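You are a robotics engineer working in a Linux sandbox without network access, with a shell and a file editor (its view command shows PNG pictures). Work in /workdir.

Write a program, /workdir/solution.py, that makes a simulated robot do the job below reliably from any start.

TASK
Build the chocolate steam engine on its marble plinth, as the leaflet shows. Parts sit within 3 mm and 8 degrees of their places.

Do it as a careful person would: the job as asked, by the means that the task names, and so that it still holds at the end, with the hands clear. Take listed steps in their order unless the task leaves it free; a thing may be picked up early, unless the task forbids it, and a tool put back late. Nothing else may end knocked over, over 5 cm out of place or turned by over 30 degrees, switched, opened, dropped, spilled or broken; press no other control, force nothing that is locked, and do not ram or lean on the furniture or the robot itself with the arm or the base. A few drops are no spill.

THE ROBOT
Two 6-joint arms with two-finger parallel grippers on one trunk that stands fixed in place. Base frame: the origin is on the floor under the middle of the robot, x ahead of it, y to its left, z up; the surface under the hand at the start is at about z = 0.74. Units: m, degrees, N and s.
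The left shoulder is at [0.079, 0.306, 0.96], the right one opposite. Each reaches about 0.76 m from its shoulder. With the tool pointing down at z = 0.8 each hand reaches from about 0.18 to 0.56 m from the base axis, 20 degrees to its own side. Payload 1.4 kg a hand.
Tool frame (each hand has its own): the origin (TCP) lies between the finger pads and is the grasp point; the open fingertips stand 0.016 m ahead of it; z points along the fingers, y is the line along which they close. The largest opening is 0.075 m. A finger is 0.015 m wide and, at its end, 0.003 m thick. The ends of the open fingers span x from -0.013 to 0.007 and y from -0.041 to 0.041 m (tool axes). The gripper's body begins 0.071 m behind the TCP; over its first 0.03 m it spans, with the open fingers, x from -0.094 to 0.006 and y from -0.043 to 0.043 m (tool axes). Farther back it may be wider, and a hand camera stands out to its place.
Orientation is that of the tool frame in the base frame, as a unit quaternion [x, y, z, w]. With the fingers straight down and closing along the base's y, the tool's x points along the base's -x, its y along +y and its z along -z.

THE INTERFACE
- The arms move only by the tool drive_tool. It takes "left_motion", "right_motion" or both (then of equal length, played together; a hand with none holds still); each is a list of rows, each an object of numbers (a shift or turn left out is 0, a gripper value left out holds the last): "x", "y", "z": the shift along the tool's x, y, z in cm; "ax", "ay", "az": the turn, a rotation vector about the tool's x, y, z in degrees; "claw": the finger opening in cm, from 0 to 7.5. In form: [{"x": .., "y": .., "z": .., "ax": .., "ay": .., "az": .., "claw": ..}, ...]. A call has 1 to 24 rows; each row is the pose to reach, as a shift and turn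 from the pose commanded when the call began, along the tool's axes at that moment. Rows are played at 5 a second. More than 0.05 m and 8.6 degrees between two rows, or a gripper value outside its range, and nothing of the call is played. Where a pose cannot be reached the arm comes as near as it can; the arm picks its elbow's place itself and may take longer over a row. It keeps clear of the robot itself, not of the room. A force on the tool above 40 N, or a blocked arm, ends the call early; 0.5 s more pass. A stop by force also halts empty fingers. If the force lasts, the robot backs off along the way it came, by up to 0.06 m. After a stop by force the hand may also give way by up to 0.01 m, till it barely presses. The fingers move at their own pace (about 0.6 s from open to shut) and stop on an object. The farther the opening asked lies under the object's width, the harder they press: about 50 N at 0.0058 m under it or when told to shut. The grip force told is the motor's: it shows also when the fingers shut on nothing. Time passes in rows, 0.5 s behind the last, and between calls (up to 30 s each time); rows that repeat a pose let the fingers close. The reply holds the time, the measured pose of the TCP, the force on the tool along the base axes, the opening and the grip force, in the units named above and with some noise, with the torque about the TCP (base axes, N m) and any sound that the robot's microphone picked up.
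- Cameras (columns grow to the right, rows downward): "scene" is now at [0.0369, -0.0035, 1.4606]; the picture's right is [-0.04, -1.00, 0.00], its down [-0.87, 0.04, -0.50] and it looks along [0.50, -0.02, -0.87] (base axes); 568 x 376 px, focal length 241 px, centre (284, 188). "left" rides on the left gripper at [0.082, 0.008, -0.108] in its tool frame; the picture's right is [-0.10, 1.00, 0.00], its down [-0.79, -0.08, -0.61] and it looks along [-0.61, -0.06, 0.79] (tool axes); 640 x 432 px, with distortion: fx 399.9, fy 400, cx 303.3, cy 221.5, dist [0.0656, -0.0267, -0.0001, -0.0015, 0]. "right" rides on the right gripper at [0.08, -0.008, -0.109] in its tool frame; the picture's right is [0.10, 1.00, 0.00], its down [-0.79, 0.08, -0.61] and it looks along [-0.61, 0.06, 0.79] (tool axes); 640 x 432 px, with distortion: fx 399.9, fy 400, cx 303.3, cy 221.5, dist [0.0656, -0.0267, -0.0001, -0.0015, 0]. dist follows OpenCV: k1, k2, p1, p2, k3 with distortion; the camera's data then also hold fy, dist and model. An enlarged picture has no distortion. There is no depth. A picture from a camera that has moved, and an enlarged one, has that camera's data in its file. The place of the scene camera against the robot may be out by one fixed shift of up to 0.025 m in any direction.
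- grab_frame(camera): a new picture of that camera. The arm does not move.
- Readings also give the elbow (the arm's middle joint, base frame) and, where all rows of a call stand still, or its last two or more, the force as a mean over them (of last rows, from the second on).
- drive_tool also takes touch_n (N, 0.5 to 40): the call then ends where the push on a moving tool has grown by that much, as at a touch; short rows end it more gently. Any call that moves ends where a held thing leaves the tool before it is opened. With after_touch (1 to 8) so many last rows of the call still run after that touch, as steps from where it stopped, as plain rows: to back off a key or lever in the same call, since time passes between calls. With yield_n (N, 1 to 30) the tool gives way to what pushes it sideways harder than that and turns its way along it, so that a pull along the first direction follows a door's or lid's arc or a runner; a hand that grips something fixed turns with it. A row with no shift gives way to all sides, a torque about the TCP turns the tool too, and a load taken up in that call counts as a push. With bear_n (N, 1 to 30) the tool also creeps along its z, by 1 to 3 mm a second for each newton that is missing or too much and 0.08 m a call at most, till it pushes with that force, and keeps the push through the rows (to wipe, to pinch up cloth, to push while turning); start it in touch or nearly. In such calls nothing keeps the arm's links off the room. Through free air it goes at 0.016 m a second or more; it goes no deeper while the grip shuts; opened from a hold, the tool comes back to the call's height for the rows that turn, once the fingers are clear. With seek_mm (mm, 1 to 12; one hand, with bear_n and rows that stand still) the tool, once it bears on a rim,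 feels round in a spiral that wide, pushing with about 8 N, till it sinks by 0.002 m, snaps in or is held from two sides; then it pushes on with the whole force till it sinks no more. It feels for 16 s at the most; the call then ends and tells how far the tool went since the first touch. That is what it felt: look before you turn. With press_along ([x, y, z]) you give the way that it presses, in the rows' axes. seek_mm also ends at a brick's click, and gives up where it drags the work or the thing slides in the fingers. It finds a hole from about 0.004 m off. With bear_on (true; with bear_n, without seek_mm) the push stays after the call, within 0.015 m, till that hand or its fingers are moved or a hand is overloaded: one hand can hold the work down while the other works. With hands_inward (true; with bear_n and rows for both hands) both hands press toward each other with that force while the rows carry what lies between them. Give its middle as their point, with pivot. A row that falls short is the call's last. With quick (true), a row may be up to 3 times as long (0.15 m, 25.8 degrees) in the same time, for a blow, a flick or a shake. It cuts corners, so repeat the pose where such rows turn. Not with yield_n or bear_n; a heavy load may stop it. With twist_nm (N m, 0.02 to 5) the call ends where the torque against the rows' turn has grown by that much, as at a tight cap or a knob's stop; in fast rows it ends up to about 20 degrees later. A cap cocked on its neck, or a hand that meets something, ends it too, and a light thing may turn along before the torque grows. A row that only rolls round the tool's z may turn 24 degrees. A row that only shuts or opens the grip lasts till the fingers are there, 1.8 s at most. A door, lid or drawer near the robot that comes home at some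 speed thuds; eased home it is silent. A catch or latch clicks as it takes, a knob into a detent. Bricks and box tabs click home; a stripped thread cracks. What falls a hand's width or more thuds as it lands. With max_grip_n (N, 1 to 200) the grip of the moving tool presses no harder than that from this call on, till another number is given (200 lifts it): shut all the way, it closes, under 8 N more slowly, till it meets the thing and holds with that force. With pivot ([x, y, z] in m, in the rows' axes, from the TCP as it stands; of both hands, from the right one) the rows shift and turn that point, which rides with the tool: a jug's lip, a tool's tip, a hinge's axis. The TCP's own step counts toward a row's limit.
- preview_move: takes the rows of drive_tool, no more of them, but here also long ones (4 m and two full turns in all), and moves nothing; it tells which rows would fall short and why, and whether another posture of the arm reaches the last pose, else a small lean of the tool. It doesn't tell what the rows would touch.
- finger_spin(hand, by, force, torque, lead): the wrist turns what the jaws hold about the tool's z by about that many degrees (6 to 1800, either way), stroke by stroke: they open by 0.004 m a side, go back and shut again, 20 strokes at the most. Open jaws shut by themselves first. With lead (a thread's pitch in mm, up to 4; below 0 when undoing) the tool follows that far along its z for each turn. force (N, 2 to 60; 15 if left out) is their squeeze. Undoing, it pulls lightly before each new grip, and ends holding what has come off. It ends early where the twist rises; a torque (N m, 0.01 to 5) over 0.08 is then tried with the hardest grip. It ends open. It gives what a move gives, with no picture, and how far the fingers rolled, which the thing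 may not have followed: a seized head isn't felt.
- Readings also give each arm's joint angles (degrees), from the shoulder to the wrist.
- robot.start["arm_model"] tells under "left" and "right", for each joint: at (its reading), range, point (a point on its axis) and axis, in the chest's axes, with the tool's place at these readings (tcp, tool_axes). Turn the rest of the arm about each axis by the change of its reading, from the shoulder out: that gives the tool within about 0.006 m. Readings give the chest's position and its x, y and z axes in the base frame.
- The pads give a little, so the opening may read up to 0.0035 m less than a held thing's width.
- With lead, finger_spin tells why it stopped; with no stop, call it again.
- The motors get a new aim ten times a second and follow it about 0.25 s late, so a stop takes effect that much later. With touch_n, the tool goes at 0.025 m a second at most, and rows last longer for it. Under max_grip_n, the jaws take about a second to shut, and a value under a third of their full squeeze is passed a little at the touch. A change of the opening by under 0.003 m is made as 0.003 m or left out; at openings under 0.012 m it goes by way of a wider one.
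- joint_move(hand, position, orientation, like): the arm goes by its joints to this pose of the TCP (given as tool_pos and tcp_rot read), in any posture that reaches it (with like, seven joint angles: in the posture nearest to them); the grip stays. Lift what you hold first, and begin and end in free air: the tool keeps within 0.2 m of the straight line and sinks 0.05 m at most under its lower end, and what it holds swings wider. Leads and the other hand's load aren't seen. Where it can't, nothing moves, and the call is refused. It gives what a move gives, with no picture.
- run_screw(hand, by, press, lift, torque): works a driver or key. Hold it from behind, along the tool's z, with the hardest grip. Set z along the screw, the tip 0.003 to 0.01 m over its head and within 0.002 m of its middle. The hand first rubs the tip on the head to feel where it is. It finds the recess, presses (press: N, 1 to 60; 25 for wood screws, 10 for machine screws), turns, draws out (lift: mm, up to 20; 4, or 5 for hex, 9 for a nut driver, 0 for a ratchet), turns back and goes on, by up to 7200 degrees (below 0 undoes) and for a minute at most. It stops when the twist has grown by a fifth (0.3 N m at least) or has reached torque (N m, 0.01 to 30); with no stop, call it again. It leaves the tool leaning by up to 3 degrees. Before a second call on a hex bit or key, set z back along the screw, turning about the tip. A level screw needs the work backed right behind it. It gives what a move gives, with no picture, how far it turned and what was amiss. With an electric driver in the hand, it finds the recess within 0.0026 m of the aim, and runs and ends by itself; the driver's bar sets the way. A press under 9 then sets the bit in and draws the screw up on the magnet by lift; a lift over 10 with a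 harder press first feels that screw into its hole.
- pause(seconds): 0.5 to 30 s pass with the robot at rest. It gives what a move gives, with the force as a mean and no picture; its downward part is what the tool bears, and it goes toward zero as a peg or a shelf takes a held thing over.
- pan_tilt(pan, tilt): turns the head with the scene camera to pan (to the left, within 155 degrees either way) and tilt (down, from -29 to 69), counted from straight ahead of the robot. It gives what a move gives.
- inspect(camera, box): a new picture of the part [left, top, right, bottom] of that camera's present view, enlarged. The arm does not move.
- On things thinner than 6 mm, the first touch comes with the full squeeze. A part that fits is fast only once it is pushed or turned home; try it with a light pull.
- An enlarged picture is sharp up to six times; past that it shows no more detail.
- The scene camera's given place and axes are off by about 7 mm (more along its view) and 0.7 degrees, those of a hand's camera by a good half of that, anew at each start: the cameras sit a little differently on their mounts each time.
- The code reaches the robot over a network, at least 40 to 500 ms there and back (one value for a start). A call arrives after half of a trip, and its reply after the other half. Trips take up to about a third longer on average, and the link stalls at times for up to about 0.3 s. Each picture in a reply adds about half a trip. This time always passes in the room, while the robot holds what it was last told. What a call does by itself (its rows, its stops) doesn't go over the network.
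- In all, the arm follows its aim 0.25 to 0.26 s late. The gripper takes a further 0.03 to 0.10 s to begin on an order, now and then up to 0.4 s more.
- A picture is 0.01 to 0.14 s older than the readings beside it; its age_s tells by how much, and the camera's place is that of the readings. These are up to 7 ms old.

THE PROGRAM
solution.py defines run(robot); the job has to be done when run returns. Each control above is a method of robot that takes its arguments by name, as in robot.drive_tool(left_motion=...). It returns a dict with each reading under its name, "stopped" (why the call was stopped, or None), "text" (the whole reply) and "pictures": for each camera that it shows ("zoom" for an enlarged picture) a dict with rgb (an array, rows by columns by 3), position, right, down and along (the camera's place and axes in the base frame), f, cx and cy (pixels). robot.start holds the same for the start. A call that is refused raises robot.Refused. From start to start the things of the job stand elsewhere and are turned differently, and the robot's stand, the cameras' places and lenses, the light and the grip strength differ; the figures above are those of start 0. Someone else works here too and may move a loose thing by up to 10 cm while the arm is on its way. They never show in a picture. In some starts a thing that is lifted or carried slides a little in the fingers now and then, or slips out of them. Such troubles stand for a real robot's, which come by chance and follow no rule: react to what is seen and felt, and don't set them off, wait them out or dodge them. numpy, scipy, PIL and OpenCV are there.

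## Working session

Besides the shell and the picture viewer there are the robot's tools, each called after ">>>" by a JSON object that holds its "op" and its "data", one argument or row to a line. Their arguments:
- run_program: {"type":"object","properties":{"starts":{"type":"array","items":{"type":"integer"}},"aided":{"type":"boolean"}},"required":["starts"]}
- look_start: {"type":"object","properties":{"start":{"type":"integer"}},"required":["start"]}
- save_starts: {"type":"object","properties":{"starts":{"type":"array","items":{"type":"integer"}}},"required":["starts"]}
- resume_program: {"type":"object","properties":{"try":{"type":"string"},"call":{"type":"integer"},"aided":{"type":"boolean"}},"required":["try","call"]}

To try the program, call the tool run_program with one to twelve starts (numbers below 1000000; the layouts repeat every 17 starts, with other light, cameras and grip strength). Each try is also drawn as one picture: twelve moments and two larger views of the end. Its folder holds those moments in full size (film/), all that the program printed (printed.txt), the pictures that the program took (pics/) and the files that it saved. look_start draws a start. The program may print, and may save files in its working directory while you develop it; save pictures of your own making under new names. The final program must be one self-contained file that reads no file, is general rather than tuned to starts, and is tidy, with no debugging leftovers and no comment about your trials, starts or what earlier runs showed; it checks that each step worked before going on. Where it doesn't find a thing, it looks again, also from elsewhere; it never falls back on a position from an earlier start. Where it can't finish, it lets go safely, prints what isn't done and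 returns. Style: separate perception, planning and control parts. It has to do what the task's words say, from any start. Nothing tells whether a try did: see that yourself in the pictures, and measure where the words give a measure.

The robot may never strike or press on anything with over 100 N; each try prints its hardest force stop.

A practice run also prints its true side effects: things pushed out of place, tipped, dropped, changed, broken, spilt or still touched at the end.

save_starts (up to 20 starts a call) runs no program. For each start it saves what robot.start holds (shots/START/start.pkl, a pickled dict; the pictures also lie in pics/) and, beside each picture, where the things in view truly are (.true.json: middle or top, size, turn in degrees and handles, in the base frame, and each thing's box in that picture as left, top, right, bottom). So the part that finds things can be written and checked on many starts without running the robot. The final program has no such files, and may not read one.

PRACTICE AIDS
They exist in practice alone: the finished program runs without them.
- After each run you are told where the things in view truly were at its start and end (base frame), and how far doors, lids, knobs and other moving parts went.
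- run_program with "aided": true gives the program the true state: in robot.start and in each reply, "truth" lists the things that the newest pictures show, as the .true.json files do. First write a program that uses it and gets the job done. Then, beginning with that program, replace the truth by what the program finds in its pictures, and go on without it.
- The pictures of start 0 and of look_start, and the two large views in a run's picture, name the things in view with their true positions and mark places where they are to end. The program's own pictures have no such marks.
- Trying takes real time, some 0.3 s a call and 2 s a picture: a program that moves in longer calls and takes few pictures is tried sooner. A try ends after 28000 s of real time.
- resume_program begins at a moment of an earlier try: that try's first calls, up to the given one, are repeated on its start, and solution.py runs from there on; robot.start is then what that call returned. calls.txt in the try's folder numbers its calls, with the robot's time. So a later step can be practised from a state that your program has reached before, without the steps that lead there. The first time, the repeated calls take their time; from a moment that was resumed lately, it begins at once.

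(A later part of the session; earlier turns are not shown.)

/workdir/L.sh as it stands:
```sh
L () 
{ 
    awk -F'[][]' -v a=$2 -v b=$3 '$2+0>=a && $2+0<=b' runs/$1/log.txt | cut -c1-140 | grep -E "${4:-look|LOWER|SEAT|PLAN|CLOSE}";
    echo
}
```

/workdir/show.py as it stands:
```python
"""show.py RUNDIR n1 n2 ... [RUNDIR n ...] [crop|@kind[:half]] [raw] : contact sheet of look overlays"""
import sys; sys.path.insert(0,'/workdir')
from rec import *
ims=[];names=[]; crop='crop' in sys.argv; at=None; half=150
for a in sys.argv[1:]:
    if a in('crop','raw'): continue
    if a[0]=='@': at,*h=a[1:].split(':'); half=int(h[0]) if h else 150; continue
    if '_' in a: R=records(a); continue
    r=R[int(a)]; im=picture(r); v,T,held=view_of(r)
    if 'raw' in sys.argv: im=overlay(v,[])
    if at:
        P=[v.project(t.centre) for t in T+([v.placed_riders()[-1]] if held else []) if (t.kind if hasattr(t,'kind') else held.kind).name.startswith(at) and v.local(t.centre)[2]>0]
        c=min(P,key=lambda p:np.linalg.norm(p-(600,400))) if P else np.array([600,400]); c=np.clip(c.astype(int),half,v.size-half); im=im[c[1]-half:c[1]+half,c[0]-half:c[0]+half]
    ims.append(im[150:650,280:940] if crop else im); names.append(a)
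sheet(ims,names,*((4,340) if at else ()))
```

```bash
cd /workdir && cat S.sh && ./S.sh b 042_start73 raw 40 42 && . ./L.sh; L 042_start73 330 420 "." | grep -vE "settle|travel" | cut -c1-135 | tail -32
```

```text
#!/bin/bash
# S.sh OUT RUN n n ... : contact sheet
o=$1; shift; cd /workdir; rm -f tmp/a.png tmp/$o.png
python3 -c "import sys; sys.argv=['x']+'$*'.split(); exec(open('show.py').read())" && [ $o != a ] && mv tmp/a.png tmp/$o.png
[ 361] SEATED False wheelset [-0.9 0.1 0.2] 0.5
[ 361] LEFT TRUE wheelset [-1.2 0.1 0.5] t5 believed [-0.9 0.1 0.2]
[ 361] TROUBLE the wheelset doesn't sit in its place
[ 362] line miss [0.3 1.7 0.5] 0.2 F=[3. 1. -1.]
[ 371] ENGINE moved 0.0
[ 371] FORGOT []
[ 371] SURVEY61 missing ['footplate', 'wheelset']
[ 374] look62 d=2.0mm 0.5deg sup 0.93  
[ 374] verdict wheelset 0.0 (0.0, 0) False False
[ 378] look63 d=1.2mm 0.1deg sup 0.64 plin:0.50/257 whee:0.10/175 
[ 378] verdict wheelset -0.5 (0.34, 264) False False
[ 382] look64 d=1.7mm 0.3deg sup 0.61 plin:0.38/286 whee:0.25/255 
[ 382] verdict wheelset -0.5 (0.2, 295) False False
[ 382] SEATED False wheelset [0.5 0.3 0.2] 0.1
[ 382] LEFT TRUE wheelset [1.1 1. 0.5] t30 believed [0.5 0.3 0.2]
[ 382] TROUBLE the wheelset doesn't sit in its place
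[ 383] line miss [0.5 -1. 3.4] 0.4 F=[1. -1. -0.]
[ 392] ENGINE moved 0.0
[ 392] FORGOT []
[ 392] SURVEY65 missing ['footplate', 'wheelset']
[ 395] look66 d=0.1mm 0.0deg sup 0.00 NO FIT 
[ 395] verdict wheelset 0.0 (0.0, 0) False False
[ 399] look67 d=1.4mm 0.1deg sup 0.64 plin:0.34/363 
[ 399] verdict wheelset -0.5 (0.36, 254) False False
[ 403] look68 d=0.9mm 0.2deg sup 0.62 plin:0.32/314 boar:0.11/50 whee:0.28/31 
[ 403] verdict wheelset -0.5 (0.46, 245) False False
[ 403] SEATED False wheelset [-0.6 -0.7 0.] 0.4
[ 403] LEFT TRUE wheelset [0.1 -0.3 0.5] t81 believed [-0.6 -0.7 0.]
[ 403] TROUBLE the wheelset doesn't sit in its place
[ 404] DRIFTS
[ 404] END open ['wheelset', 'wheelset', 'wheelset', 'footplate', 'boiler', 'bunker', 'cab', 'lamp', 'funnel', 'steam dome', 'sand dome
```

View /workdir/tmp/b.png

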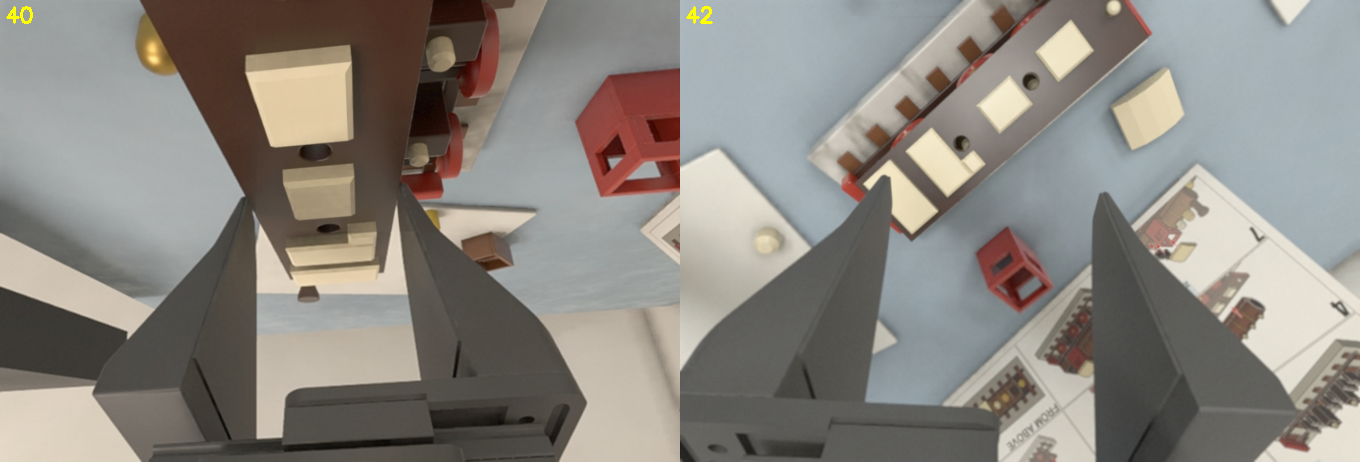

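```bash
cd /workdir && cat src/54_finding.py
```

```text
# ======================================================================================
# Perception: finding things that lie on the table
# ======================================================================================

DECKS = {BOARD: TABLE_Z + 6 * MM, PLINTH: TABLE_Z + 20 * MM, FOOTPLATE: TABLE_Z + 70 * MM}
NEAREST, FARTHEST = 0.21, (0.95, 0.8)  # ahead, and to either side; what shows beyond that isn't on the table
OVERTURNED = pose(rot(np.pi * Y), BUNKER.shape.high * Z)


def floor_height(points, decks):
    """Height of the table, or of the highest of these flat things, under these points."""
    floor = np.full(points.shape[:-1], TABLE_Z)
    for deck in decks:
        over = np.all(np.abs(apply(inv(deck.pose), points)[..., :2]) < deck.shape.high[:2], -1)
        floor = np.maximum(floor, DECKS[deck.kind] * (over & (points[..., 2] > DECKS[deck.kind] - 12 * MM)))
    return floor


def is_aloft(thing):
    """Whether a part lies on the engine rather than on the table."""
    return thing.corners[:, 2].min() > TABLE_Z + 12 * MM


def level_spread(T, across, up, tilt, turn):
    """Covariance, in the axes of pose T, from standard deviations along and about the room's axes."""
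    return spread_seen_from(pose(T[:3, :3]), spread_of((across, across, up), (tilt, tilt, turn)))


def resting_spread(thing, across, turn, doubt=0.0, tilt=5 * DEG):
    """A fixture lies flat on the table; a part may lean on a rib or a board's edge, and more so on the engine."""
    if thing.kind not in PARTS:
        return level_spread(thing.pose, across, 0.2 * MM + doubt, 0.1 * DEG + doubt, turn)
    if is_aloft(thing):
        return level_spread(thing.pose, across, 3 * MM, 2 * tilt, turn)
    return level_spread(thing.pose, across, 1.5 * MM + doubt, min(tilt, 3 * MM / thing.shape.radius), turn)


def leaning(T, shape, decks):
    """The pose that a part takes when let down from a level pose onto the table and these flat things."""
    middle = apply(T, shape.centre)
    points = apply(T, shape.surface_points(3 * MM))
    floor = floor_height(points, decks)
    if np.ptp(floor) == 0:
        return shift((floor - points[:, 2]).max() * Z) @ T
    rise, *slopes = linprog([1, 0, 0], -np.column_stack([np.ones(len(points)), (points - middle)[:, :2]]) / MM,
                            (points[:, 2] - floor) / MM, bounds=[(None, None)] + [(-0.3, 0.3)] * 2).x
    return pose(turn_between(Z, [-slopes[0], -slopes[1], 1]), middle + rise * Z) @ shift(-middle) @ T


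def table_outline(view, stride):
    """Which cells of a coarse grid lie within the outline of the table top."""
    top = view.chart(8)[..., TABLE] > 0.9
    top &= view.at_height(8.0 * np.indices(top.shape[::-1]).T + 4, TABLE_Z)[..., 0] > NEAREST
    top = cv2.morphologyEx(top.astype(np.uint8), cv2.MORPH_OPEN, np.ones((3, 3)))
    count, labels, stats, _ = cv2.connectedComponentsWithStats(top)
    mask = np.zeros(view.size[::-1] // stride, np.uint8)
    if count > 1:
        cells = np.argwhere(labels == 1 + stats[1:, cv2.CC_STAT_AREA].argmax())[:, ::-1]
        cv2.fillConvexPoly(mask, cv2.convexHull(((cells + 0.5) * 8 / stride).astype(np.int32)), 1)
    return mask > 0


def credit(fit, thing):
    """How well a fit bears a thing out, as a factor of about 1 at best."""
    return fit.support(thing)[0] ** 2 * (1 + 0.4 * fit.edges[thing].crease_support()) / (1 + fit.strain() / 50)


def presence(view, thing, others):
    """From -1 to 1, how much better the picture's colours suit the thing being there than what is behind it."""
    corners = view.project(thing.corners)
    grid = np.stack(np.meshgrid(*np.linspace(corners.min(0), corners.max(0), 30).T), -1).reshape(-1, 2)
    grid, around = grid[view.holds(grid)], [t for t in others if view.may_show(t)] + view.placed_riders()
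    if not len(grid):
        return 0.0
    there, behind = [view.cast(grid, bodies).material % UNKNOWN for bodies in (around + [thing], around)]
    like, cells = view.likeness(view.colours(grid[None])[0]), np.arange(len(grid))
    evidence = like[cells, there] - like[cells, behind]
    return float(evidence.sum() / (np.abs(evidence).sum() + 30))


def shows_divider(view, bunker, others):
    """1 if the picture shows the bunker's divider, -1 if it shows none where it should be, 0 if it can't tell."""
    grid = np.stack(np.broadcast_arrays(np.linspace(-11, 11, 12)[:, None], np.linspace(-7, 7, 29), 19.4), -1)
    points = apply(bunker.pose, grid * MM)
    pixels, depth = view.project(points), np.linalg.norm(points - view.eye, axis=-1)
    hits = view.cast(pixels.reshape(-1, 2), [t for t in others if view.may_show(t)] + view.placed_riders() + [bunker])
    rows = np.flatnonzero(((hits.nearness.reshape(depth.shape) * (depth - 1 * MM) < 1) & view.holds(pixels, 3)).all(1))
    if len(rows) < 5:
        return 0
    across = np.log(view.colours(pixels[rows[1:-1]]) + 8).mean(0)
    return 1 if np.abs(across[4:-4] - (across[:-8] + across[8:]) / 2).max() > 0.13 else -1


def way_up_is_right(view, thing, others):
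    """1, -1, or 0 if the picture can't tell; only the bunker has the same outline both ways up."""
    if thing.kind is not BUNKER:
        return 1
    return shows_divider(view, thing, others) or -shows_divider(view, thing.at(thing.pose @ OVERTURNED), others)


class Finder:
    """Looks through one view for a thing of some kind that the known things don't account for.

    on_table keeps the search within the table's outline; aloft extends it to what may lie on the engine, and
    propped to attitudes in which a part stays only by leaning on something.
    """

    def __init__(self, view, kind, known, on_table=False, aloft=False, propped=False):
        self.view, self.kind, self.aloft, self.propped = view, kind, aloft, propped
        self.known = [t for t in known if view.may_show(t)]
        self.decks = [t for t in known
                      if t.kind is BOARD or (aloft and t.kind in DECKS and (t.seat or t.kind is PLINTH))]
        downs = [*kind.downs, *kind.perches]
        self.rests = np.concatenate(list(kind.rests(kind.all_ways_down() if propped else downs, 15 * DEG)))
        self.sample = self._laid(self.rests[0], view.middle)
        self.stride = stride_for(view, self.sample)
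        hiding = [t for t in self.known if t.kind is not BOARD or kind is BOARD]
        self.gain = (surprise_chart if aloft and hiding else gain_chart)(view, self.stride, hiding)
        if on_table:
            self.gain *= table_outline(view, self.stride)[..., None]

    def _laid(self, rest, pixel):
        """A thing resting so, with its middle at that pixel."""
        height = apply(rest, self.kind.shape.centre)[2]
        floors = [DECKS[deck.kind] for deck in self.decks if self.kind in PARTS
                  and floor_height(self.view.at_height(pixel, DECKS[deck.kind] + height), [deck]) > TABLE_Z]
        middle = self.view.at_height(pixel, max(floors, default=TABLE_Z) + height)
        return Thing(shift(middle - height * Z) @ rest, self.kind.shape, kind=self.kind)

    def spots(self, most=18):
        """Pixels round which the mix of colours is most like the kind's; the rarer a colour, the more it counts."""
        areas = Template(self.view, [self.sample], self.stride, 50).areas
        blur, shares, shown = 0.5 * np.sqrt(areas.sum() / np.pi), areas / areas.sum(), np.maximum(self.gain, 0)
        weights = {m: (shown[..., m].mean() + 0.005) ** -0.5 for m in np.flatnonzero(areas)}
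        heat = 0
        for m, weight in weights.items():
            here, around = [cv2.GaussianBlur(shown[..., m], (0, 0), size) for size in (blur, 3 * blur)]
            heat += weight * np.minimum(here, shares[m]) * np.minimum(1.2 - around, 1)
        heat /= sum(weight * shares[m] for m, weight in weights.items())
        spots, least = [], max(0.15, 0.4 * heat.max())
        while len(spots) < most and heat.max() > least:
            row, column = np.unravel_index(heat.argmax(), heat.shape)
            spots.append((np.array([column, row]) + 0.5) * self.stride)
            cv2.circle(heat, (int(column), int(row)), int(3 * blur), 0, -1)
        return spots

    def _slid(self, rest, pixel, share):
        template = Template(self.view, [self._laid(rest, pixel)], self.stride, 20)
        score, offset = template.slide(self.gain, int(share * max(template.material.shape)) + 1)
        return score, rest, pixel + offset

    def _guesses(self, spot, most):
        """The few distinct poses of rest near that pixel whose colours match best."""
        trials = sorted((self._slid(rest, spot, 0.4) for rest in self.rests), key=lambda t: -t[0])
        trials = sorted((self._slid(rest, pixel, 0.15) for _, rest, pixel in trials[:6 * most]), key=lambda t: -t[0])
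        guesses = []
        for score, rest, pixel in trials:
            thing = self._laid(rest, pixel)
            fresh = all(self.kind.misfit(other.pose, thing.pose)[1] > 35 * DEG for other in guesses)
            upright = rest[2, 2] > 0.9 and self.kind.shape.spin_axis is not None
            if fresh and score > 0.5 * trials[0][0] > 0 and (len(guesses) < most or upright):
                guesses.append(thing)
        return guesses

    def _let_down(self, thing):
        """The part, leaning on what is under it, with its middle at the same pixel."""
        if self.kind in PARTS:
            pixel = self.view.project(thing.centre)
            thing.pose = leaning(thing.pose, thing.shape, self.decks)
            thing.pose = shift(self.view.at_height(pixel, thing.centre[2]) - thing.centre) @ thing.pose
        return thing

    def _rate(self, thing, doubt, reach):
        """Fit the thing to the picture's edges; gives its merit, and the share and number of its edges found."""
        thing.spread = resting_spread(thing, 10 * MM, 15 * DEG, doubt)
        fit = Fit(self.view, self.known + [thing], [thing], [thing], reaches=np.geomspace(reach, 1.5 * MM, 3))
        score = Template(self.view, [thing], self.stride).slide(self.gain, 0)[0]
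        area = score * (self.stride * np.linalg.norm(thing.centre - self.view.eye) / self.view.f) ** 2
        likely = 1 if thing.pose[2, 2] > 0.9 else 0.9 if thing.pose[2, 2] > -0.9 else 0.8
        return likely * (0.7 if self.propped else 1) * area * credit(fit, thing), *fit.support(thing)

    def _convincing(self, thing, share, count):
        """Whether a find is more than a shadow; in odd places and attitudes it takes more to be sure of that."""
        if self.kind in PARTS and (np.abs(thing.centre[:2]) > FARTHEST).any():
            return False
        if self.aloft or self.propped:
            return count > 2 * FEW_EDGES and share > 0.7 and presence(self.view, thing, self.known) > 0.6
        return count > 12 and share > self.kind.enough_support

    def candidates(self, spots=None, doubt=0.0, rival=None, most=5):
        """The things, with their merits, that the picture bears out well enough.

        doubt is that of the camera's height; a rival is what is believed to be there, and has the benefit of the doubt.
        """
        found, reach = {}, max(0.12 * self.kind.shape.radius, 4 * MM)
        for tried, spot in enumerate(spots or self.spots()):
            if tried >= 6 and (found or self.aloft or self.propped):
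                break
            for thing in map(self._let_down, self._guesses(spot, most)):
                merit, share, count = self._rate(thing, doubt, reach)
                if merit > 0 and self._convincing(thing, share, count):
                    found[thing] = merit * (1.1 if rival and alike(thing, rival) else 1)
        if rival:
            twin = rival.at(rival.pose)
            merit, share, count = self._rate(twin, doubt, 2 * MM)
            if merit > 0 and count > 12 and share > self.kind.enough_support:
                found[twin] = merit * (1.07 if alike(twin, rival) else 0.97)
        return found

    def find(self, **options):
        """The thing that the picture bears out best, or None."""
        found = self.candidates(**options)
        return max(found, key=found.get, default=None)


def alike(thing, other):
    """Whether two guesses at a thing's pose are nearly the same."""
    offset, angle = thing.kind.misfit(thing.pose, other.pose)
    return np.linalg.norm(offset) < 0.6 * thing.shape.radius and angle < 25 * DEG
```

```bash
cd /workdir && grep -nE "TROUBLE|SITE|STRAIGHTEN|SLIDE" runs/042_start57/log.txt | cut -c1-110 | head -8; . ./L.sh; grep -E "PLAN|CLOSE|LOWERED|HELD|LEFT|SEATED|TROUBLE|PRESS|OPEN" runs/042_start57/log.txt | awk '/PLAN roof/{f=1} f' | cut -c1-130 | head -42
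```

```text
20:[  46] SITE None 6s
605:[ 952] TROUBLE the roof doesn't sit in its place
620:[ 973] TROUBLE the cab doesn't sit in its place
678:[1046] STRAIGHTEN truffle [-2.5 -0.5 0.] 2.5
684:[1057] SLIDE truffle None
685:[1057] STRAIGHTENED truffle [-2.7 -0.7 0.] 2.8
686:[1057] STRAIGHTEN truffle [-2.7 -0.5 0.] 2.7
691:[1066] SLIDE truffle None
[ 901] PLAN roof (734,468,740) 1^ yaw62 -> l cost 12.4/7 w48 seat13 (523,62,882) 48v yaw84 from (725,469,762) 52v yaw151 1s
[ 921] CLOSE gap 50.4 F 11.3 moved [-1.5 0.6 0.8]
[ 926] PLAN roof in hand -> l cost 5.6/0 w51 seat13 (519,61,883) 52v yaw74 0s
[ 942] LOWERED True [0.8 1.1 -1.6] 1.3
[ 942] HELD TRUE roof [-18.9 102.6 70.8] t2 believed [0.8 1.1 -1.6]
[ 944] OPEN 60.4 gap 60.8 moved [-0.6 0.2 -0.5]
[ 952] SEATED False roof [-5.9 5.8 -7.] 9.4
[ 952] LEFT TRUE roof [-21.3 96.3 27.8] t0 believed [-5.9 5.8 -7.]
[ 952] TROUBLE the roof doesn't sit in its place
[ 973] SEATED False cab [0.1 0.6 0.2] 0.7
[ 973] LEFT TRUE cab [19.2 -101.9 -72.] t84 believed [0.1 0.6 0.2]
[ 973] TROUBLE the cab doesn't sit in its place
[1001] SEATED True lamp [0.7 0.5 -0.] 0.1
[1001] LEFT TRUE lamp [1.1 -0.1 -0.2] t0 believed [0.7 0.5 -0.]
[1019] SEATED True truffle [-1.8 -0.8 0.1] 0.2
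[1019] LEFT TRUE truffle [-2.1 -1.5 -0.] t0 believed [-1.8 -0.8 0.1]
[1019] PLAN cab (511,-30,762) 84^ yaw-84 -> None 4s
[1025] PLAN cab (511,-30,763) 84^ yaw-82 -> None 4s
[1036] PRESS -2.5 went [-4.2 -2.6 -5.6] F=[0. -1. 1.]
[1042] OPEN 75.0 gap 74.9 moved [0.2 -0.1 -0.2]
[1066] PLAN cab (461,-31,763) 86^ yaw-86 -> r cost 24.1/0 w48 table (287,-333,759) 0v yaw-120 from (479,-45,763) 6v yaw144 8s
[1088] CLOSE gap 47.5 F 12.9 moved [-0.5 0. -0.2]
[1092] PLAN cab in hand -> r cost 25.9/0 w48 table (287,-335,755) 0v yaw-120 8s
[1107] OPEN 53.5 gap 53.6 moved [-0. -0.3 0.]
[1111] PLAN cab (275,-353,762) 89v yaw-89 -> r cost 13.7/2 w4 seat6 (520,31,870) 55v yaw174 from (325,-312,760) 36v yaw-120 2s
[1128] CLOSE gap 3.6 F 12.7 moved [-0.7 -0.2 -0.2]
[1132] PLAN cab in hand -> r cost 6.7/0 w5 seat6 (520,31,870) 55v yaw174 1s
[1175] TROUBLE something is in the way of the cab
[1176] PLAN cab in hand -> r cost 8.8/0 w5 seat6 (521,31,873) 52v yaw173 0s
[1205] TROUBLE something is in the way of the cab
[1206] PLAN cab in hand -> r cost 16.4/0 w5 table (310,176,804) 53v yaw-121 3s
[1221] OPEN 21.6 gap 21.2 moved [-0.4 0. 0.1]
[1247] SEATED True lamp [0.7 0.7 0.1] 0.2
[1247] LEFT TRUE lamp [1.1 -0.3 -0.2] t0 believed [0.7 0.7 0.1]
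[1247] PLAN cab (290,188,742) 0^ yaw60 -> l cost 3.8/1 w42 seat6 (520,39,870) 30v yaw-96 from (278,194,802) 30v yaw150 0s
[1263] CLOSE gap 41.8 F 13.4 moved [-0.1 0.1 1.3]
[1267] PLAN cab in hand -> l cost 2.0/0 w43 seat6 (520,38,868) 30v yaw-96 0s
[1294] TROUBLE something is in the way of the cab
[1295] PLAN cab in hand -> l cost 4.8/0 w43 seat6 (520,39,869) 30v yaw-97 0s
[1322] TROUBLE something is in the way of the cab
[1323] PLAN cab in hand -> l cost 14.6/0 w43 seat6 (520,39,869) 29v yaw-96 1s
[1348] TROUBLE something is in the way of the cab
```

```bash
cd /workdir && grep -E "SITE" runs/042_start38/log.txt; grep -E "PLAN|CLOSE|LOWERED|HELD|LEFT|SEATED|TROUBLE|PRESS|OPEN|NARROW|STOP" runs/042_start38/log.txt | awk '/PLAN truffle/{f=1} f' | cut -c1-130 | head -50
```

```text
[  45] SITE left cost 27.5 w16 [-23.3 -23.3] -21 18s
[ 918] PLAN truffle (505,164,756) 67v yaw31 -> l cost 14.4/0 w20 table (409,12,759) 15v yaw-120 from (512,174,761) 11v yaw-129 3s
[ 922] PLAN truffle (509,169,740) 1^ yaw-122 -> l cost 5.2/1 w20 seat11 (649,138,853) 30v yaw-71 from (507,165,764) 30v yaw73 0s
[ 939] CLOSE gap 18.0 F 5.1 moved [-1.3 -1.2 0.2]
[ 943] PLAN truffle in hand -> l cost 3.3/0 w20 seat11 (649,138,854) 30v yaw-71 0s
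[ 950] NARROW [2. 0. 0.] 27 9
[ 961] STOP stopped in row 5 (left hand): the force on the tool changed by as much as was asked; the commanded pose now lies on th
[ 961] TROUBLE the left arm was stopped: stopped in row 5 (left hand): the force on the tool changed by as much as was asked; the 
[ 962] STOP stopped in row 6 (left hand): the force on the tool passed its limit at 40 N (the readings are from after the stop); t
[ 962] TROUBLE the left arm was stopped: stopped in row 6 (left hand): the force on the tool passed its limit at 40 N (the reading
[ 964] PLAN truffle in hand -> l cost 12.8/0 w20 table (294,358,765) 30v yaw-165 4s
[ 981] OPEN 37.0 gap 37.2 moved [-0.8 0.5 2.1]
[1000] PLAN truffle (286,357,740) 4^ yaw0 -> l cost 8.4/2 w20 seat11 (649,140,852) 30v yaw-71 from (285,363,767) 27v yaw-74 1s
[1019] CLOSE gap 18.0 F 4.1 moved [1.9 0.1 -3.2]
[1023] PLAN truffle in hand -> l cost 3.4/0 w20 seat11 (649,140,862) 31v yaw-71 0s
[1047] LOWERED True [-0.1 -0.5 -0.5] 0.2
[1047] HELD TRUE truffle [-0.3 -0.3 11.1] t3 believed [-0.2 -0.5 5.5]
[1049] OPEN 31.0 gap 30.8 moved [-3.1 1.5 3.9]
[1070] SEATED False truffle [3.3 -1.5 3.4] 11.4
[1070] LEFT TRUE truffle [1.4 -6.1 1.] t64 believed [3.3 -1.5 3.4]
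[1070] TROUBLE the truffle doesn't sit in its place
[1081] PLAN truffle (653,134,826) 12^ yaw4 -> l cost 13.9/7 w20 seat11 (647,140,852) 40v yaw124 from (649,141,853) 40v yaw163 7s
[1103] PLAN truffle (658,134,841) 24v yaw-12 -> None 10s
[1103] TROUBLE there is no way to take the truffle to its place
[1134] SEATED True lamp [0.8 -0.6 0.1] 0.0
[1134] LEFT TRUE lamp [0.5 -1.6 -0.5] t0 believed [0.8 -0.6 0.1]
[1134] PLAN truffle (658,133,841) 23v yaw-12 -> None 10s
[1134] PLAN truffle (554,-267,746) 1^ yaw0 -> r cost 18.6/0 w20 table (411,14,761) 5v yaw150 from (554,-267,767) 4v yaw-75 5s
[1154] CLOSE gap 18.4 F 3.5 moved [1.9 -0.7 -1.1]
[1158] PLAN truffle in hand -> r cost 17.9/0 w20 table (409,15,763) 4v yaw150 4s
[1173] OPEN 37.0 gap 37.2 moved [1.5 -1.3 1.]
[1177] PLAN truffle (412,16,740) 1^ yaw-135 -> l cost 10.3/2 w20 seat12 (668,128,852) 40v yaw139 from (406,21,766) 39v yaw135 2s
[1200] CLOSE gap 18.4 F 2.3 moved [-1.8 1. -2.7]
[1204] PLAN truffle in hand -> l cost 6.7/0 w20 seat12 (668,128,853) 40v yaw139 0s
[1209] NARROW [6. 0. 0.] 27 15
[1213] TROUBLE the left arm doesn't get where it should
[1215] PLAN truffle in hand -> l cost 7.0/0 w20 seat11 (646,138,856) 40v yaw139 0s
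[1220] NARROW [-4.2 4.2 0.] 27 12
[1258] PRESS -2.5 went [-5.7 2.2 -9.8] F=[-2. 1. 1.]
[1262] LOWERED False [-0.1 8.2 10.3] 2.4
[1262] HELD TRUE truffle [1.2 14.9 17.1] t44 believed [-0.2 8.2 13.3]
[1272] PRESS -2.5 went [-0.1 1. -0.7] F=[-1. 1. 2.]
[1276] LOWERED False [0.6 3.9 5.6] 0.6
[1276] HELD TRUE truffle [2.8 13.5 13.1] t53 believed [0.4 3.9 8.6]
[1287] PRESS -2.5 went [-1.5 1.2 -3.7] F=[2. -0. 3.]
[1291] LOWERED False [0.8 6.1 7.6] 0.3
[1291] HELD TRUE truffle [3.2 14.9 15.1] t52 believed [-0.1 4.4 10.6]
[1301] PRESS -2.5 went [-0.8 0.1 -1.] F=[0. -0. 2.]
[1305] LOWERED False [-1.1 2.2 5.9] 0.1
[1305] HELD TRUE truffle [2.3 14.4 13.1] t53 believed [-1. 3.9 8.9]
[1315] PRESS -2.5 went [-0.3 0.4 -1.9] F=[1. 0. 2.]
```

```bash
cd /workdir && . ./L.sh; L 042_start57 895 975 "." | cut -c1-150 | head -52
```

```text
[ 896] look166 d=0.5mm 0.1deg sup 0.98  
[ 896] verdict truffle 0.7 (0.96, 34) [-1.8 -1.9 -0.2] 2
[ 898] travel l q=[-11 23 128 -19 -37 101] miss [0.5 0.1 0.1] 0.3
[ 901] look167 d=2.3mm 0.4deg sup 0.94  
[ 901] verdict truffle 0.24510473613739625 (0.64, 28) [-1.1 -0.3 -0.] 0
[ 901] SEATED True truffle [-1.1 -0.3 -0.] 0.1
[ 901] LEFT TRUE truffle [-2.1 -1.5 -0.] t0 believed [-1.1 -0.3 -0.]
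[ 901] PLAN roof (734,468,740) 1^ yaw62 -> l cost 12.4/7 w48 seat13 (523,62,882) 48v yaw84 from (725,469,762) 52v yaw151 1s
[ 902] travel l q=[17 68 53 11 -15 29] miss [-0.7 -1.4 -2.1] 0.3
[ 905] look168 d=0.5mm 0.0deg sup 0.93  
[ 905] identified roof [0.8 0.6 1.6] 2.5 views 1
[ 906] line miss [0.8 0.2 -0.3] 0.2 F=[-2. -1. 0.]
[ 909] look169 d=0.7mm 0.1deg sup 0.87  
[ 910] line miss [-0.3 0. -1.1] 0.4 F=[-0. 1. 0.]
[ 913] settle True n=3 to [-0.6 0.6 -0.7] 0.3
[ 916] look170 d=1.0mm 0.0deg sup 0.90  
[ 918] settle True n=2 to [-0.3 -0.2 -1.] 0.2
[ 921] CLOSE gap 50.4 F 11.3 moved [-1.5 0.6 0.8]
[ 923] line miss [-0.8 -0.7 -4.6] 0.3 F=[-1. -0. -0.]
[ 926] look171 d=1.9mm 0.1deg sup 0.73  held 0.66/292 [0. 3.5 0. 9.8 2.3 -6.7]
[ 926] PLAN roof in hand -> l cost 5.6/0 w51 seat13 (519,61,883) 52v yaw74 0s
[ 928] travel l q=[-17 36 80 40 -46 69] miss [3.8 0.6 6.3] 0.6
[ 931] look172 d=1.5mm 0.3deg sup 0.83 cab:0.16/153 held 0.93/292 [1.5 0.2 0.9 4.4 -2.2 3.4]
[ 932] line miss [0.5 -0.1 3.6] 0.3 F=[-2. 2. -1.]
[ 935] settle False n=3 to [-0.1 -0.2 1.7] 0.1
[ 938] look173 d=0.4mm 0.2deg sup 0.83 cab:0.03/102 held 0.94/299 [0. -0.1 -0. 0.3 -0.1 0.2]
[ 939] line miss [-0.5 -0.4 0.7] 0.3 F=[0. 1. -0.]
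[ 942] look174 d=0.4mm 0.2deg sup 0.83 cab:0.02/113 held 0.79/278 [0.6 -0.2 0.2 0.1 1.2 0.3]
[ 942] LOWERED True [0.8 1.1 -1.6] 1.3
[ 942] HELD TRUE roof [-18.9 102.6 70.8] t2 believed [0.8 1.1 -1.6]
[ 944] OPEN 60.4 gap 60.8 moved [-0.6 0.2 -0.5]
[ 945] line miss [-1.5 1.4 -0.4] 0.3 F=[0. -0. -0.]
[ 948] look175 d=1.2mm 0.2deg sup 0.90 cab:0.01/64 
[ 948] verdict roof -0.5 (0.14, 272) False False
[ 949] travel l q=[-34 40 57 72 5 85] miss [0.7 0. -0.] 0.3
[ 952] look176 d=2.7mm 0.4deg sup 0.85 cab:0.11/50 truf:0.53/50 truf:0.40/49 
[ 952] verdict roof -0.5 (0.74, 245) [-5.9 5.8 -7.] 9
[ 952] SEATED False roof [-5.9 5.8 -7.] 9.4
[ 952] LEFT TRUE roof [-21.3 96.3 27.8] t0 believed [-5.9 5.8 -7.]
[ 952] TROUBLE the roof doesn't sit in its place
[ 954] travel l q=[38 -30 90 80 0 0] miss [0.3 -0.1 -1.3] 0.2
[ 962] ENGINE moved 0.0
[ 962] FORGOT []
[ 962] SURVEY177 missing []
[ 965] look178 d=0.1mm 0.0deg sup 0.00 NO FIT 
[ 965] verdict cab 0.0 (0.0, 0) False False
[ 966] travel l q=[-29 49 44 75 4 -16] miss [-0.7 1.3 0.4] 0.4
[ 969] look179 d=1.1mm 0.3deg sup 0.71 roof:0.05/248 
[ 969] verdict cab -0.5 (0.44, 124) False False
[ 970] travel l q=[-16 41 65 60 -25 8] miss [0. -0.4 1.7] 0.3
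[ 973] look180 d=0.7mm 0.2deg sup 0.83 roof:0.07/182 
[ 973] verdict cab -0.5 (0.26, 104) False False
```

```bash
cd /workdir && cat src/62_paths.py && sed -n 1,95p src/60_grasping.py && ./S.sh b 042_start57 raw 167 168 171 172
```

```text
# ======================================================================================
# Planning: free ways for an arm, and places to look from
# ======================================================================================

def parked(side):
    """Joint angles at which the hand is high over its shoulder, out of the other's way and the scene camera's."""
    return np.array([38 if side == "left" else -38, -30, 90, 80, 0, 0]) * DEG


def joint_line(vias, step=1.5 * DEG):
    parts = [np.linspace(a, b, int(np.abs(b - a).max() / step) + 2)[1:] for a, b in zip(vias, vias[1:])]
    return np.vstack([vias[0]] + parts)


def free_way(model, start, goal, balls, obstacles, margin):
    """Joint readings from start to goal, as low as keeps the balls on the tool that margin clear; None if none does.

    Near both ends the way may be as close to things as the ends themselves are.
    """
    ends = model.tool(np.array([start, goal]))
    at_ends = np.minimum(clearance(ends, balls, obstacles, margin), margin) - 1 * MM
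    radial = unit((ends[:, :3, 3] - ARM_BASE[model.side]) * (1, 1, 0))
    best, best_slack = None, -margin / 2
    for level, inward in itertools.product(TABLE_Z + np.array([0, 90, 130, 170, 220, 280]) * MM, (0, 0.06, 0.14)):
        raised = moved(ends, np.maximum(level - ends[:, 2, 3:], 0) * Z - inward * radial)
        vias = within_limits(model.joints(raised, 1)[0], 3 * DEG) if level > TABLE_Z or inward else []
        way = joint_line([start, *vias, goal])
        tools = model.tool(way)
        from_ends = np.linalg.norm(tools[:, None, :3, 3] - ends[:, :3, 3], axis=-1)
        needed = np.minimum((at_ends + 0.2 * from_ends).min(1), margin)
        slack = (clearance(tools, balls, obstacles, margin) - needed).min()
        if slack >= 0:
            return way
        if slack > best_slack:
            best, best_slack = way, slack
    return best


def clear_above(model, tool, balls, obstacles):
    """Joint readings that put the tool just high enough over that pose to be well clear, or as high as it reaches."""
    raised = moved(tool, (LIFT + np.arange(5)[:, None] * 12 * MM) * Z)
    q, room = model.joints(raised)
    reached = max(np.cumprod(room > 3 * DEG).sum(), 1)
    return q[clearance(raised[:reached], balls, obstacles, 14 * MM).argmax()]


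def way_down(tool, balls, obstacles, lowest, margin=7 * MM):
    """The sideways offset that leaves most room to come down to that far over a tool pose.

    Also gives the height below which the way straight down is narrow.
    """
    heights = np.arange(lowest, LIFT + 50 * MM, 3 * MM)
    offsets = np.vstack([0 * X] + [reach * MM * turns_about(Z, 8)[:, :3, 0] for reach in (2, 4, 6)])
    lacking = margin - clearance(moved(tool, offsets[:, None] + heights[:, None] * Z), balls, obstacles, margin)
    best = (np.sum(lacking ** 2, 1) + 0.3 * np.sum(offsets ** 2, 1)).argmin()
    return offsets[best], max(heights[lacking[0] > 0.5 * MM], default=0) + 3 * MM


def parting_gap(tool, width, obstacles):
    """The opening at which to leave a part of that width: as wide as the fingers have room for."""
    sweep = drawn_back(tool, np.linspace(0, HOVER, 6)[:, None])
    spares = SPARE_TO_LEAVE + np.array([0, 2, 4, 6, 9, 12]) * MM
    rooms = [clearance(sweep, hand_balls(width + spare), obstacles, 10 * MM).min() for spare in spares]
    return width + spares[np.argmax(np.minimum(rooms, spares / 2 - 0.5 * MM))]


def hand_turns(heading, tilt, roll):
    """Orientations of a tool that leans by tilt from pointing down, toward that heading, and is rolled about itself."""
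    return rot(heading * Z) @ rot((np.pi / 2 - tilt) * Y) @ rot(roll * X) @ TOOL_AT_ZERO


def viewpoints(model, obstacles, target, distance, count, margin, blockers=()):
    """Joint readings at which the hand camera has the target above the fingers and not behind the blockers.

    They are as unlike each other, and the readings of the last look, as may be.
    """
    outward = np.arctan2(*(target - ARM_BASE[model.side])[1::-1])
    angles = np.meshgrid(np.arange(-45, 46, 15), np.arange(-15, 61, 15), np.arange(-105, 106, 15))
    swing, tilt, roll = np.reshape(angles, (3, -1, 1)) * DEG
    R = hand_turns(outward + swing, tilt, roll)
    tools = pose(R, target - R @ apply(model.mount, distance * unit([0, -0.25, 1])))
    q, room = model.joints(tools, 1)
    sights = unit((tools @ model.mount)[:, :3, 3] - target)
    fine = np.flatnonzero((room > 10 * DEG) & (np.abs(q[:, 4]) < 50 * DEG) & (sights[:, 2] > 0.35))
    if len(fine):
        fine = fine[clearance(tools[fine], hand_balls(WIDEST)[::3], obstacles, margin) >= margin - 1e-9]
    if not len(fine):
        return viewpoints(model, obstacles, target, distance + 0.04, count, margin, blockers) if distance < 0.35 else []
    q, sights = q[fine], sights[fine]
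    lines = shift(target + np.linspace(15 * MM, 120 * MM, 12)[:, None, None] * sights)
    worth = 2 * sights[:, 2] - 3 * (clearance(lines, np.zeros((1, 4)), blockers, 4 * MM, False).min(0) < 3 * MM)
    last_sight = unit((model.tool(model.last_q) @ model.mount)[:3, 3] - target)
    traits, chosen = np.hstack([q, 3 * sights]), [np.r_[model.last_q, 3 * last_sight]]
    for _ in range(count):
        novelty = np.linalg.norm(traits[:, None] - chosen, axis=-1).min(1)
        chosen.append(traits[np.argmax(np.minimum(novelty, 2.5) + worth - 0.1 * np.abs(q[:, 4:]).sum(1))])
    return [trait[:6] for trait in chosen[1:]]


# ======================================================================================
# Planning: grasps, and chains of them from where a part lies to its seat
# ======================================================================================

HOVER, LIFT, MOST_DROP = 45 * MM, 35 * MM, 6 * MM
SPARE_TO_TAKE, SPARE_TO_LEAVE = 10 * MM, 5 * MM
WIDEST, JAW_STEP, JAW_LEAD, PAD = 75 * MM, 3 * MM, 1.35 * MM, 8 * MM * Z
PAD_DEPTHS = (13, 0.6), (9, 0.2), (4, 0.0), (-2, 0.0)  # where the pads press, in mm ahead of the TCP, and the cost
REGRASP_COST, FAILURE_COST, BLIND_COST = 4.0, 3.0, 3.5
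TO_CAMERA = nominal_mount("left")[:3, 3] * (1, 0, 1)
LINE_OF_SIGHT = np.column_stack([np.linspace(0.2, 0.85, 14)[:, None] * TO_CAMERA, np.zeros(14)])


def clearance(poses, balls, bodies, far, table=True):
    """For each pose, the least distance (at most far) of the balls that ride on it from the bodies and the table."""
    points = apply(poses, balls[:, :3])
    room = np.minimum(points[..., 2] - TABLE_Z - balls[:, 3] if table else np.full(points.shape[:-1], far), far)
    limit = np.broadcast_to(far + balls[:, 3], room.shape).ravel()
    flat = points.reshape(-1, 3)
    low, high = flat.min(0) - limit.max(), flat.max(0) + limit.max()
    for body in bodies:
        corners = body.corners
        if (corners.max(0) > low).all() and (corners.min(0) < high).all():
            distance = body.shape.distance(apply(inv(body.pose), flat), limit)
            room = np.minimum(room, distance.reshape(room.shape) - balls[:, 3])
    return room.min(-1)


def part_balls(shape):
    points = shape.surface_points(max(5 * MM, shape.radius / 9))
    return np.column_stack([points, np.zeros(len(points))])


def way_out(tools):
    """The direction in which open fingers come to a part and leave it."""
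    return unit(Z - tools[..., :3, 2])


def moved(T, by):
    return shift(by) @ T


def drawn_back(tools, distance):
    return moved(tools, distance * way_out(tools))


@dataclass(eq=False)
class Grasp:
    """The tool's pose in the part's frame; risk is the cost of its coming off if that pose is missed.

    askew is how the part turns, in the tool frame, as the fingers close.
    """
    tool: np.ndarray
    width: float
    cost: float = 0.0
    risk: float = 0.0
    askew: np.ndarray = field(default_factory=lambda: np.eye(4))
    spare: float = SPARE_TO_TAKE

    @property
    def opening(self):
        """The jaws shut in steps; from this opening one of them ends just far enough into a soft part to hold it."""
        return min(self.width + JAW_LEAD + JAW_STEP * round((self.spare - JAW_LEAD) / JAW_STEP), WIDEST)


def overlap(shape, point, axis, width, tools):
    """By how much each of these tool poses may be missed before a pad is off the face that it is to press."""
    ways = turns_about(Y, 24)[:, :3, 2].T
    pad = np.array([(x, 0, z) for z, *ends in FINGER[:5, :3] for x in ends]) * MM
    margins = []
    for side in BOTH:
        contact = point + side * axis * width / 2
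        apart = {p: np.maximum(p.low - contact, contact - p.high).max(initial=0) for p in shape.pieces}
        pieces = [p for p in apart if apart[p] < min(apart.values()) + 8 * MM]
        heights = [side * (piece.corners - contact) @ axis for piece in pieces]
        face = np.vstack([piece.corners[height > -0.7 * MM] for piece, height in zip(pieces, heights)])
        margins.append((pad @ ways).max(0) - (apply(inv(tools), face) @ ways).min(1))
    return np.min(margins, (0, 2))


@functools.cache
def grasps_of(kind, step):
    """All ways, step apart, to pinch a part so that only the pads touch it."""
    grasps = []
    for point, axis, width, cost in kind.pinches:
        point, width, across = np.array(point) * MM, width * MM, unit(np.cross(axis, Z if abs(axis[2]) < 0.7 else Y))
        square = np.stack([across, axis, np.cross(across, axis)], 1)
        around = rot(np.arange(0, 2 * np.pi - 1e-6, step)[:, None] * axis) @ square
        for depth, shallow in PAD_DEPTHS:
            tools = pose(around, point) @ shift(np.array([0.3 * (13 - depth) - 1, 0, -depth]) * MM)
            tools = tools[clearance(tools, hand_balls(width), [Body(np.eye(4), kind.shape)], 1 * MM, False) > -0.8 * MM]
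            if len(tools):
                risks = 3 * np.maximum(1 - overlap(kind.shape, point, axis, width, tools) / (12 * MM), 0) ** 2
```

View /workdir/tmp/b.png

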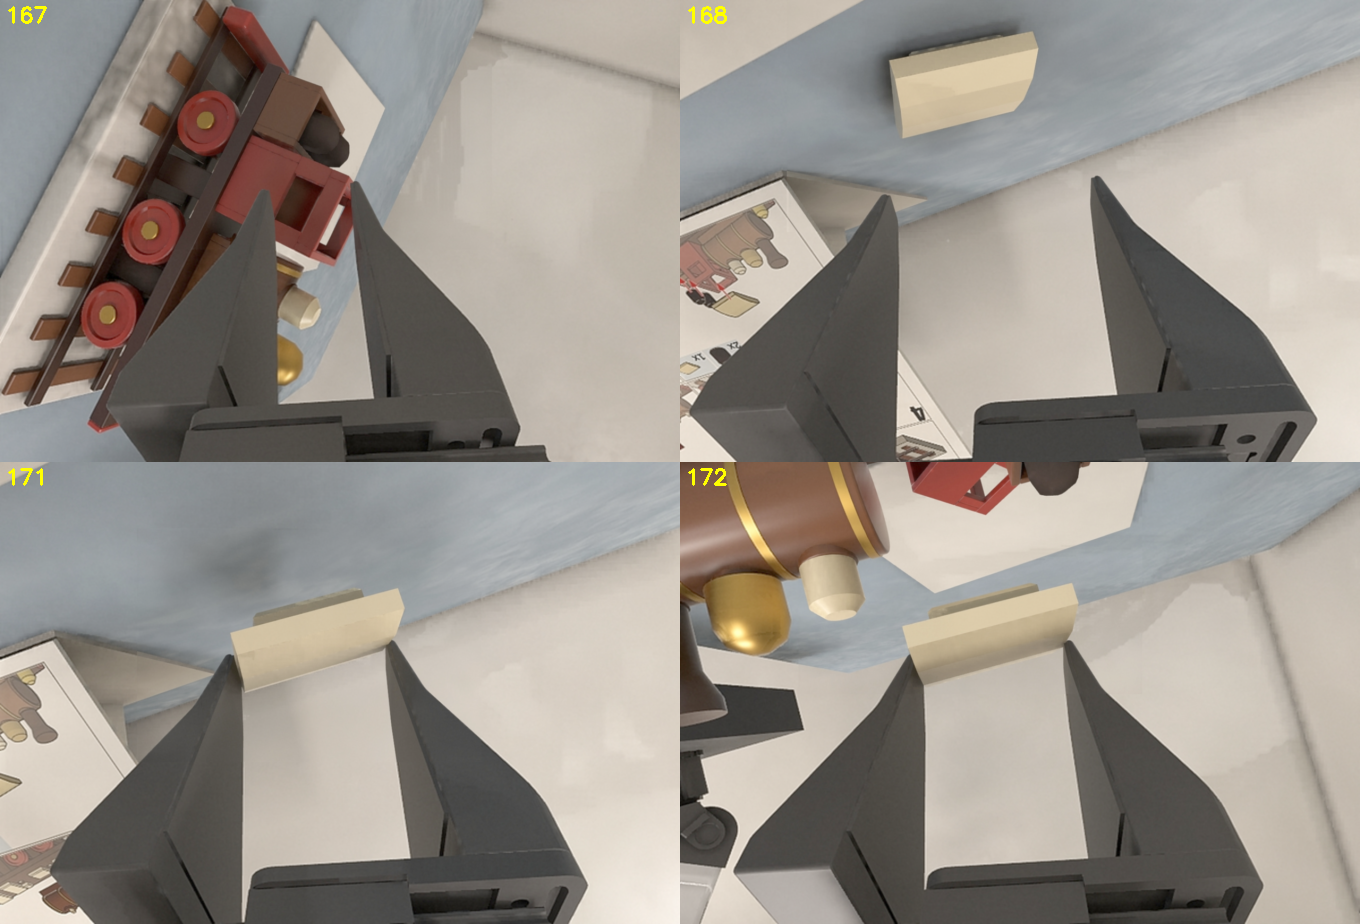

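```bash
cd /workdir && cat sim.py | head -40; grep -n "def hand_balls" -A22 src/*.py | cut -d- -f3- ; ls runs/042_start57/film; grep -nE "^ *(89[7-9]|90[0-3]|92[5-9])\b" runs/042_start57/calls.txt | cut -c1-200
```

```text
"""Perceived scenes (state*.pkl) for planner tests."""
from rec import *
def state_of(f):
    if isinstance(f,int): f=(sorted(glob.glob(f'runs/01[7-9]_start{f}/state0*.pkl')+glob.glob(f'runs/02*_start{f}/state0*.pkl'))[2:3] or sorted(glob.glob(f'runs/*_start{f}/state.pkl')))[0]
    S=pickle.load(open(f,'rb')); sc=Scene(); models=[]
    for n,T,seat,*_ in S['things']:
        t=Thing(T,KINDS[n].shape,kind=KINDS[n],seat=None if seat is None else SEATS[seat]); sc.add(t)
    if f.endswith('state.pkl'):
      for t in sc.loose():
        if t.pose[2,2]>.9: t.pose=leaning(levelled(t.pose,t.pose[2,3]),t.shape,sc.things)
    for side in SIDES:
        m=ArmModel(side); m.state,m.covariance,m.mount,m.last_q=S['arms'][side][:4]; models.append(m)
    return sc,models
def dry(s,only=None):
    sc,models=state_of(s); out=[]; T0=time.time()
    for seat in SEATS:
        if sc.occupant(seat): continue
        c=sc.loose(seat.kind)
        if not c: sc.things.append(Thing(sc.seat_pose(seat),seat.kind.shape,None,seat.kind,seat)); continue
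        t=c[0]; o=seat.kind.name[:4]+':'
        for n in range(4 if only is None or seat.kind.name[:4] in only else 0):
            t0=time.time(); P=TransferPlanner(sc,models,t,[seat]); p=P.plan(); dt=time.time()-t0
            if p is None:
                P._use(grasps_of(t.kind,5*DEG)+reaching_grasps(t.pose,t.kind,models)); r=[]
                for st in (Station(P,t.pose,source=True),Station(P,moved(sc.seat_pose(seat),max((0,*seat.slides))*MM*Z),seat=seat)):
                    n0=int(np.isfinite(st.cost).sum())
                    for arm in (0,1):
                        for _ in range(60):
                            if (np.isfinite(st.cost[arm])&~st.checked[arm]).any(): st.check(arm,P.fees)
                    r.append(f'{int((np.isfinite(st.cost)&st.checked).sum())}/{n0}')
                o+=f'FAIL[{r[0]},{r[1]}]'; break
            o+=f"{p.side[0]}{p.cost:.0f}"+(f"({dt:.0f}s)" if dt>5 else '')+('' if p.seat else '>')
            t.pose=p.goal
            if p.seat: break
        t.pose=sc.seat_pose(seat); t.seat=seat
        if not o.endswith(':'): out.append(o)
    print(s,' '.join(out),f'{time.time()-T0:.0f}s',flush=True)
def until(s,name,nth=0):
    """The scene when that part's turn has come."""
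    sc,models=state_of(s)
src/40_catalogue.py:273:def hand_balls(gap):
    """Balls (x, y, z, radius) that fill the hand at that opening (in m), with some spare away from the fingertips."""
    balls = []
    for z in (14.6, 12, 8, 4, 0, -5, -10, -16, -24, -35, -48):
        x0, x1, inner, outer = [np.interp(-z, -FINGER[:, 0], column) for column in FINGER.T[1:]]
        radius = (outer - inner) / 2
        for x in np.linspace(x0 + radius, x1 - radius, int((x1 - x0) / max(4.5, 1.6 * radius)) + 1):
            balls += [(x, s * (gap / MM / 2 + inner + radius), z, radius) for s in BOTH]
    half = max(34, gap / MM / 2 + 20)
    balls += [(x, y, -73, 16) for x in np.linspace(-84, -5, 5) for y in np.linspace(-half, half, 6)]
    balls += [(-44, 0, z, 34) for z in (-105, -130, -155)] + [(-44, 0, -185, 50)]
    balls += [(x, 0, -122, 9) for x in (0, 18, 36, 54, 70)]
    for side in SIDES:
        corners = np.array(list(itertools.product(BOTH, BOTH, BOTH))) * 7 - 13 * Z
        balls += [(*corner, 7) for corner in apply(nominal_mount(side), corners * MM) / MM]
    return np.array(balls) * MM


TRUNK = Body(np.eye(4), Shape([block((-300, 175), span(0, 850), (500, 900), GREY)]
                              + [turned([(900, 70), (1030, 70)], GREY, (60, y, 0), n=12) for y in (-300, 300)]
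                              + [turned([(900, 60), (1500, 60)], GREY, n=12)]))
00_0s.png
01_52s.png
02_139s.png
03_221s.png
04_344s.png
05_540s.png
06_820s.png
07_1021s.png
08_1218s.png
09_1457s.png
10_1995s.png
11_2236s.png
897:897 1143.0 s drive_tool
898:898 1146.2 s drive_tool
899:899 1147.2 s pause
900:900 1147.3 s inspect
901:901 1147.4 s inspect
902:902 1153.0 s drive_tool
903:903 1154.1 s pause
925:925 1177.5 s inspect
926:926 1177.6 s inspect
927:927 1182.9 s drive_tool
928:928 1184.4 s pause
929:929 1185.5 s pause
```

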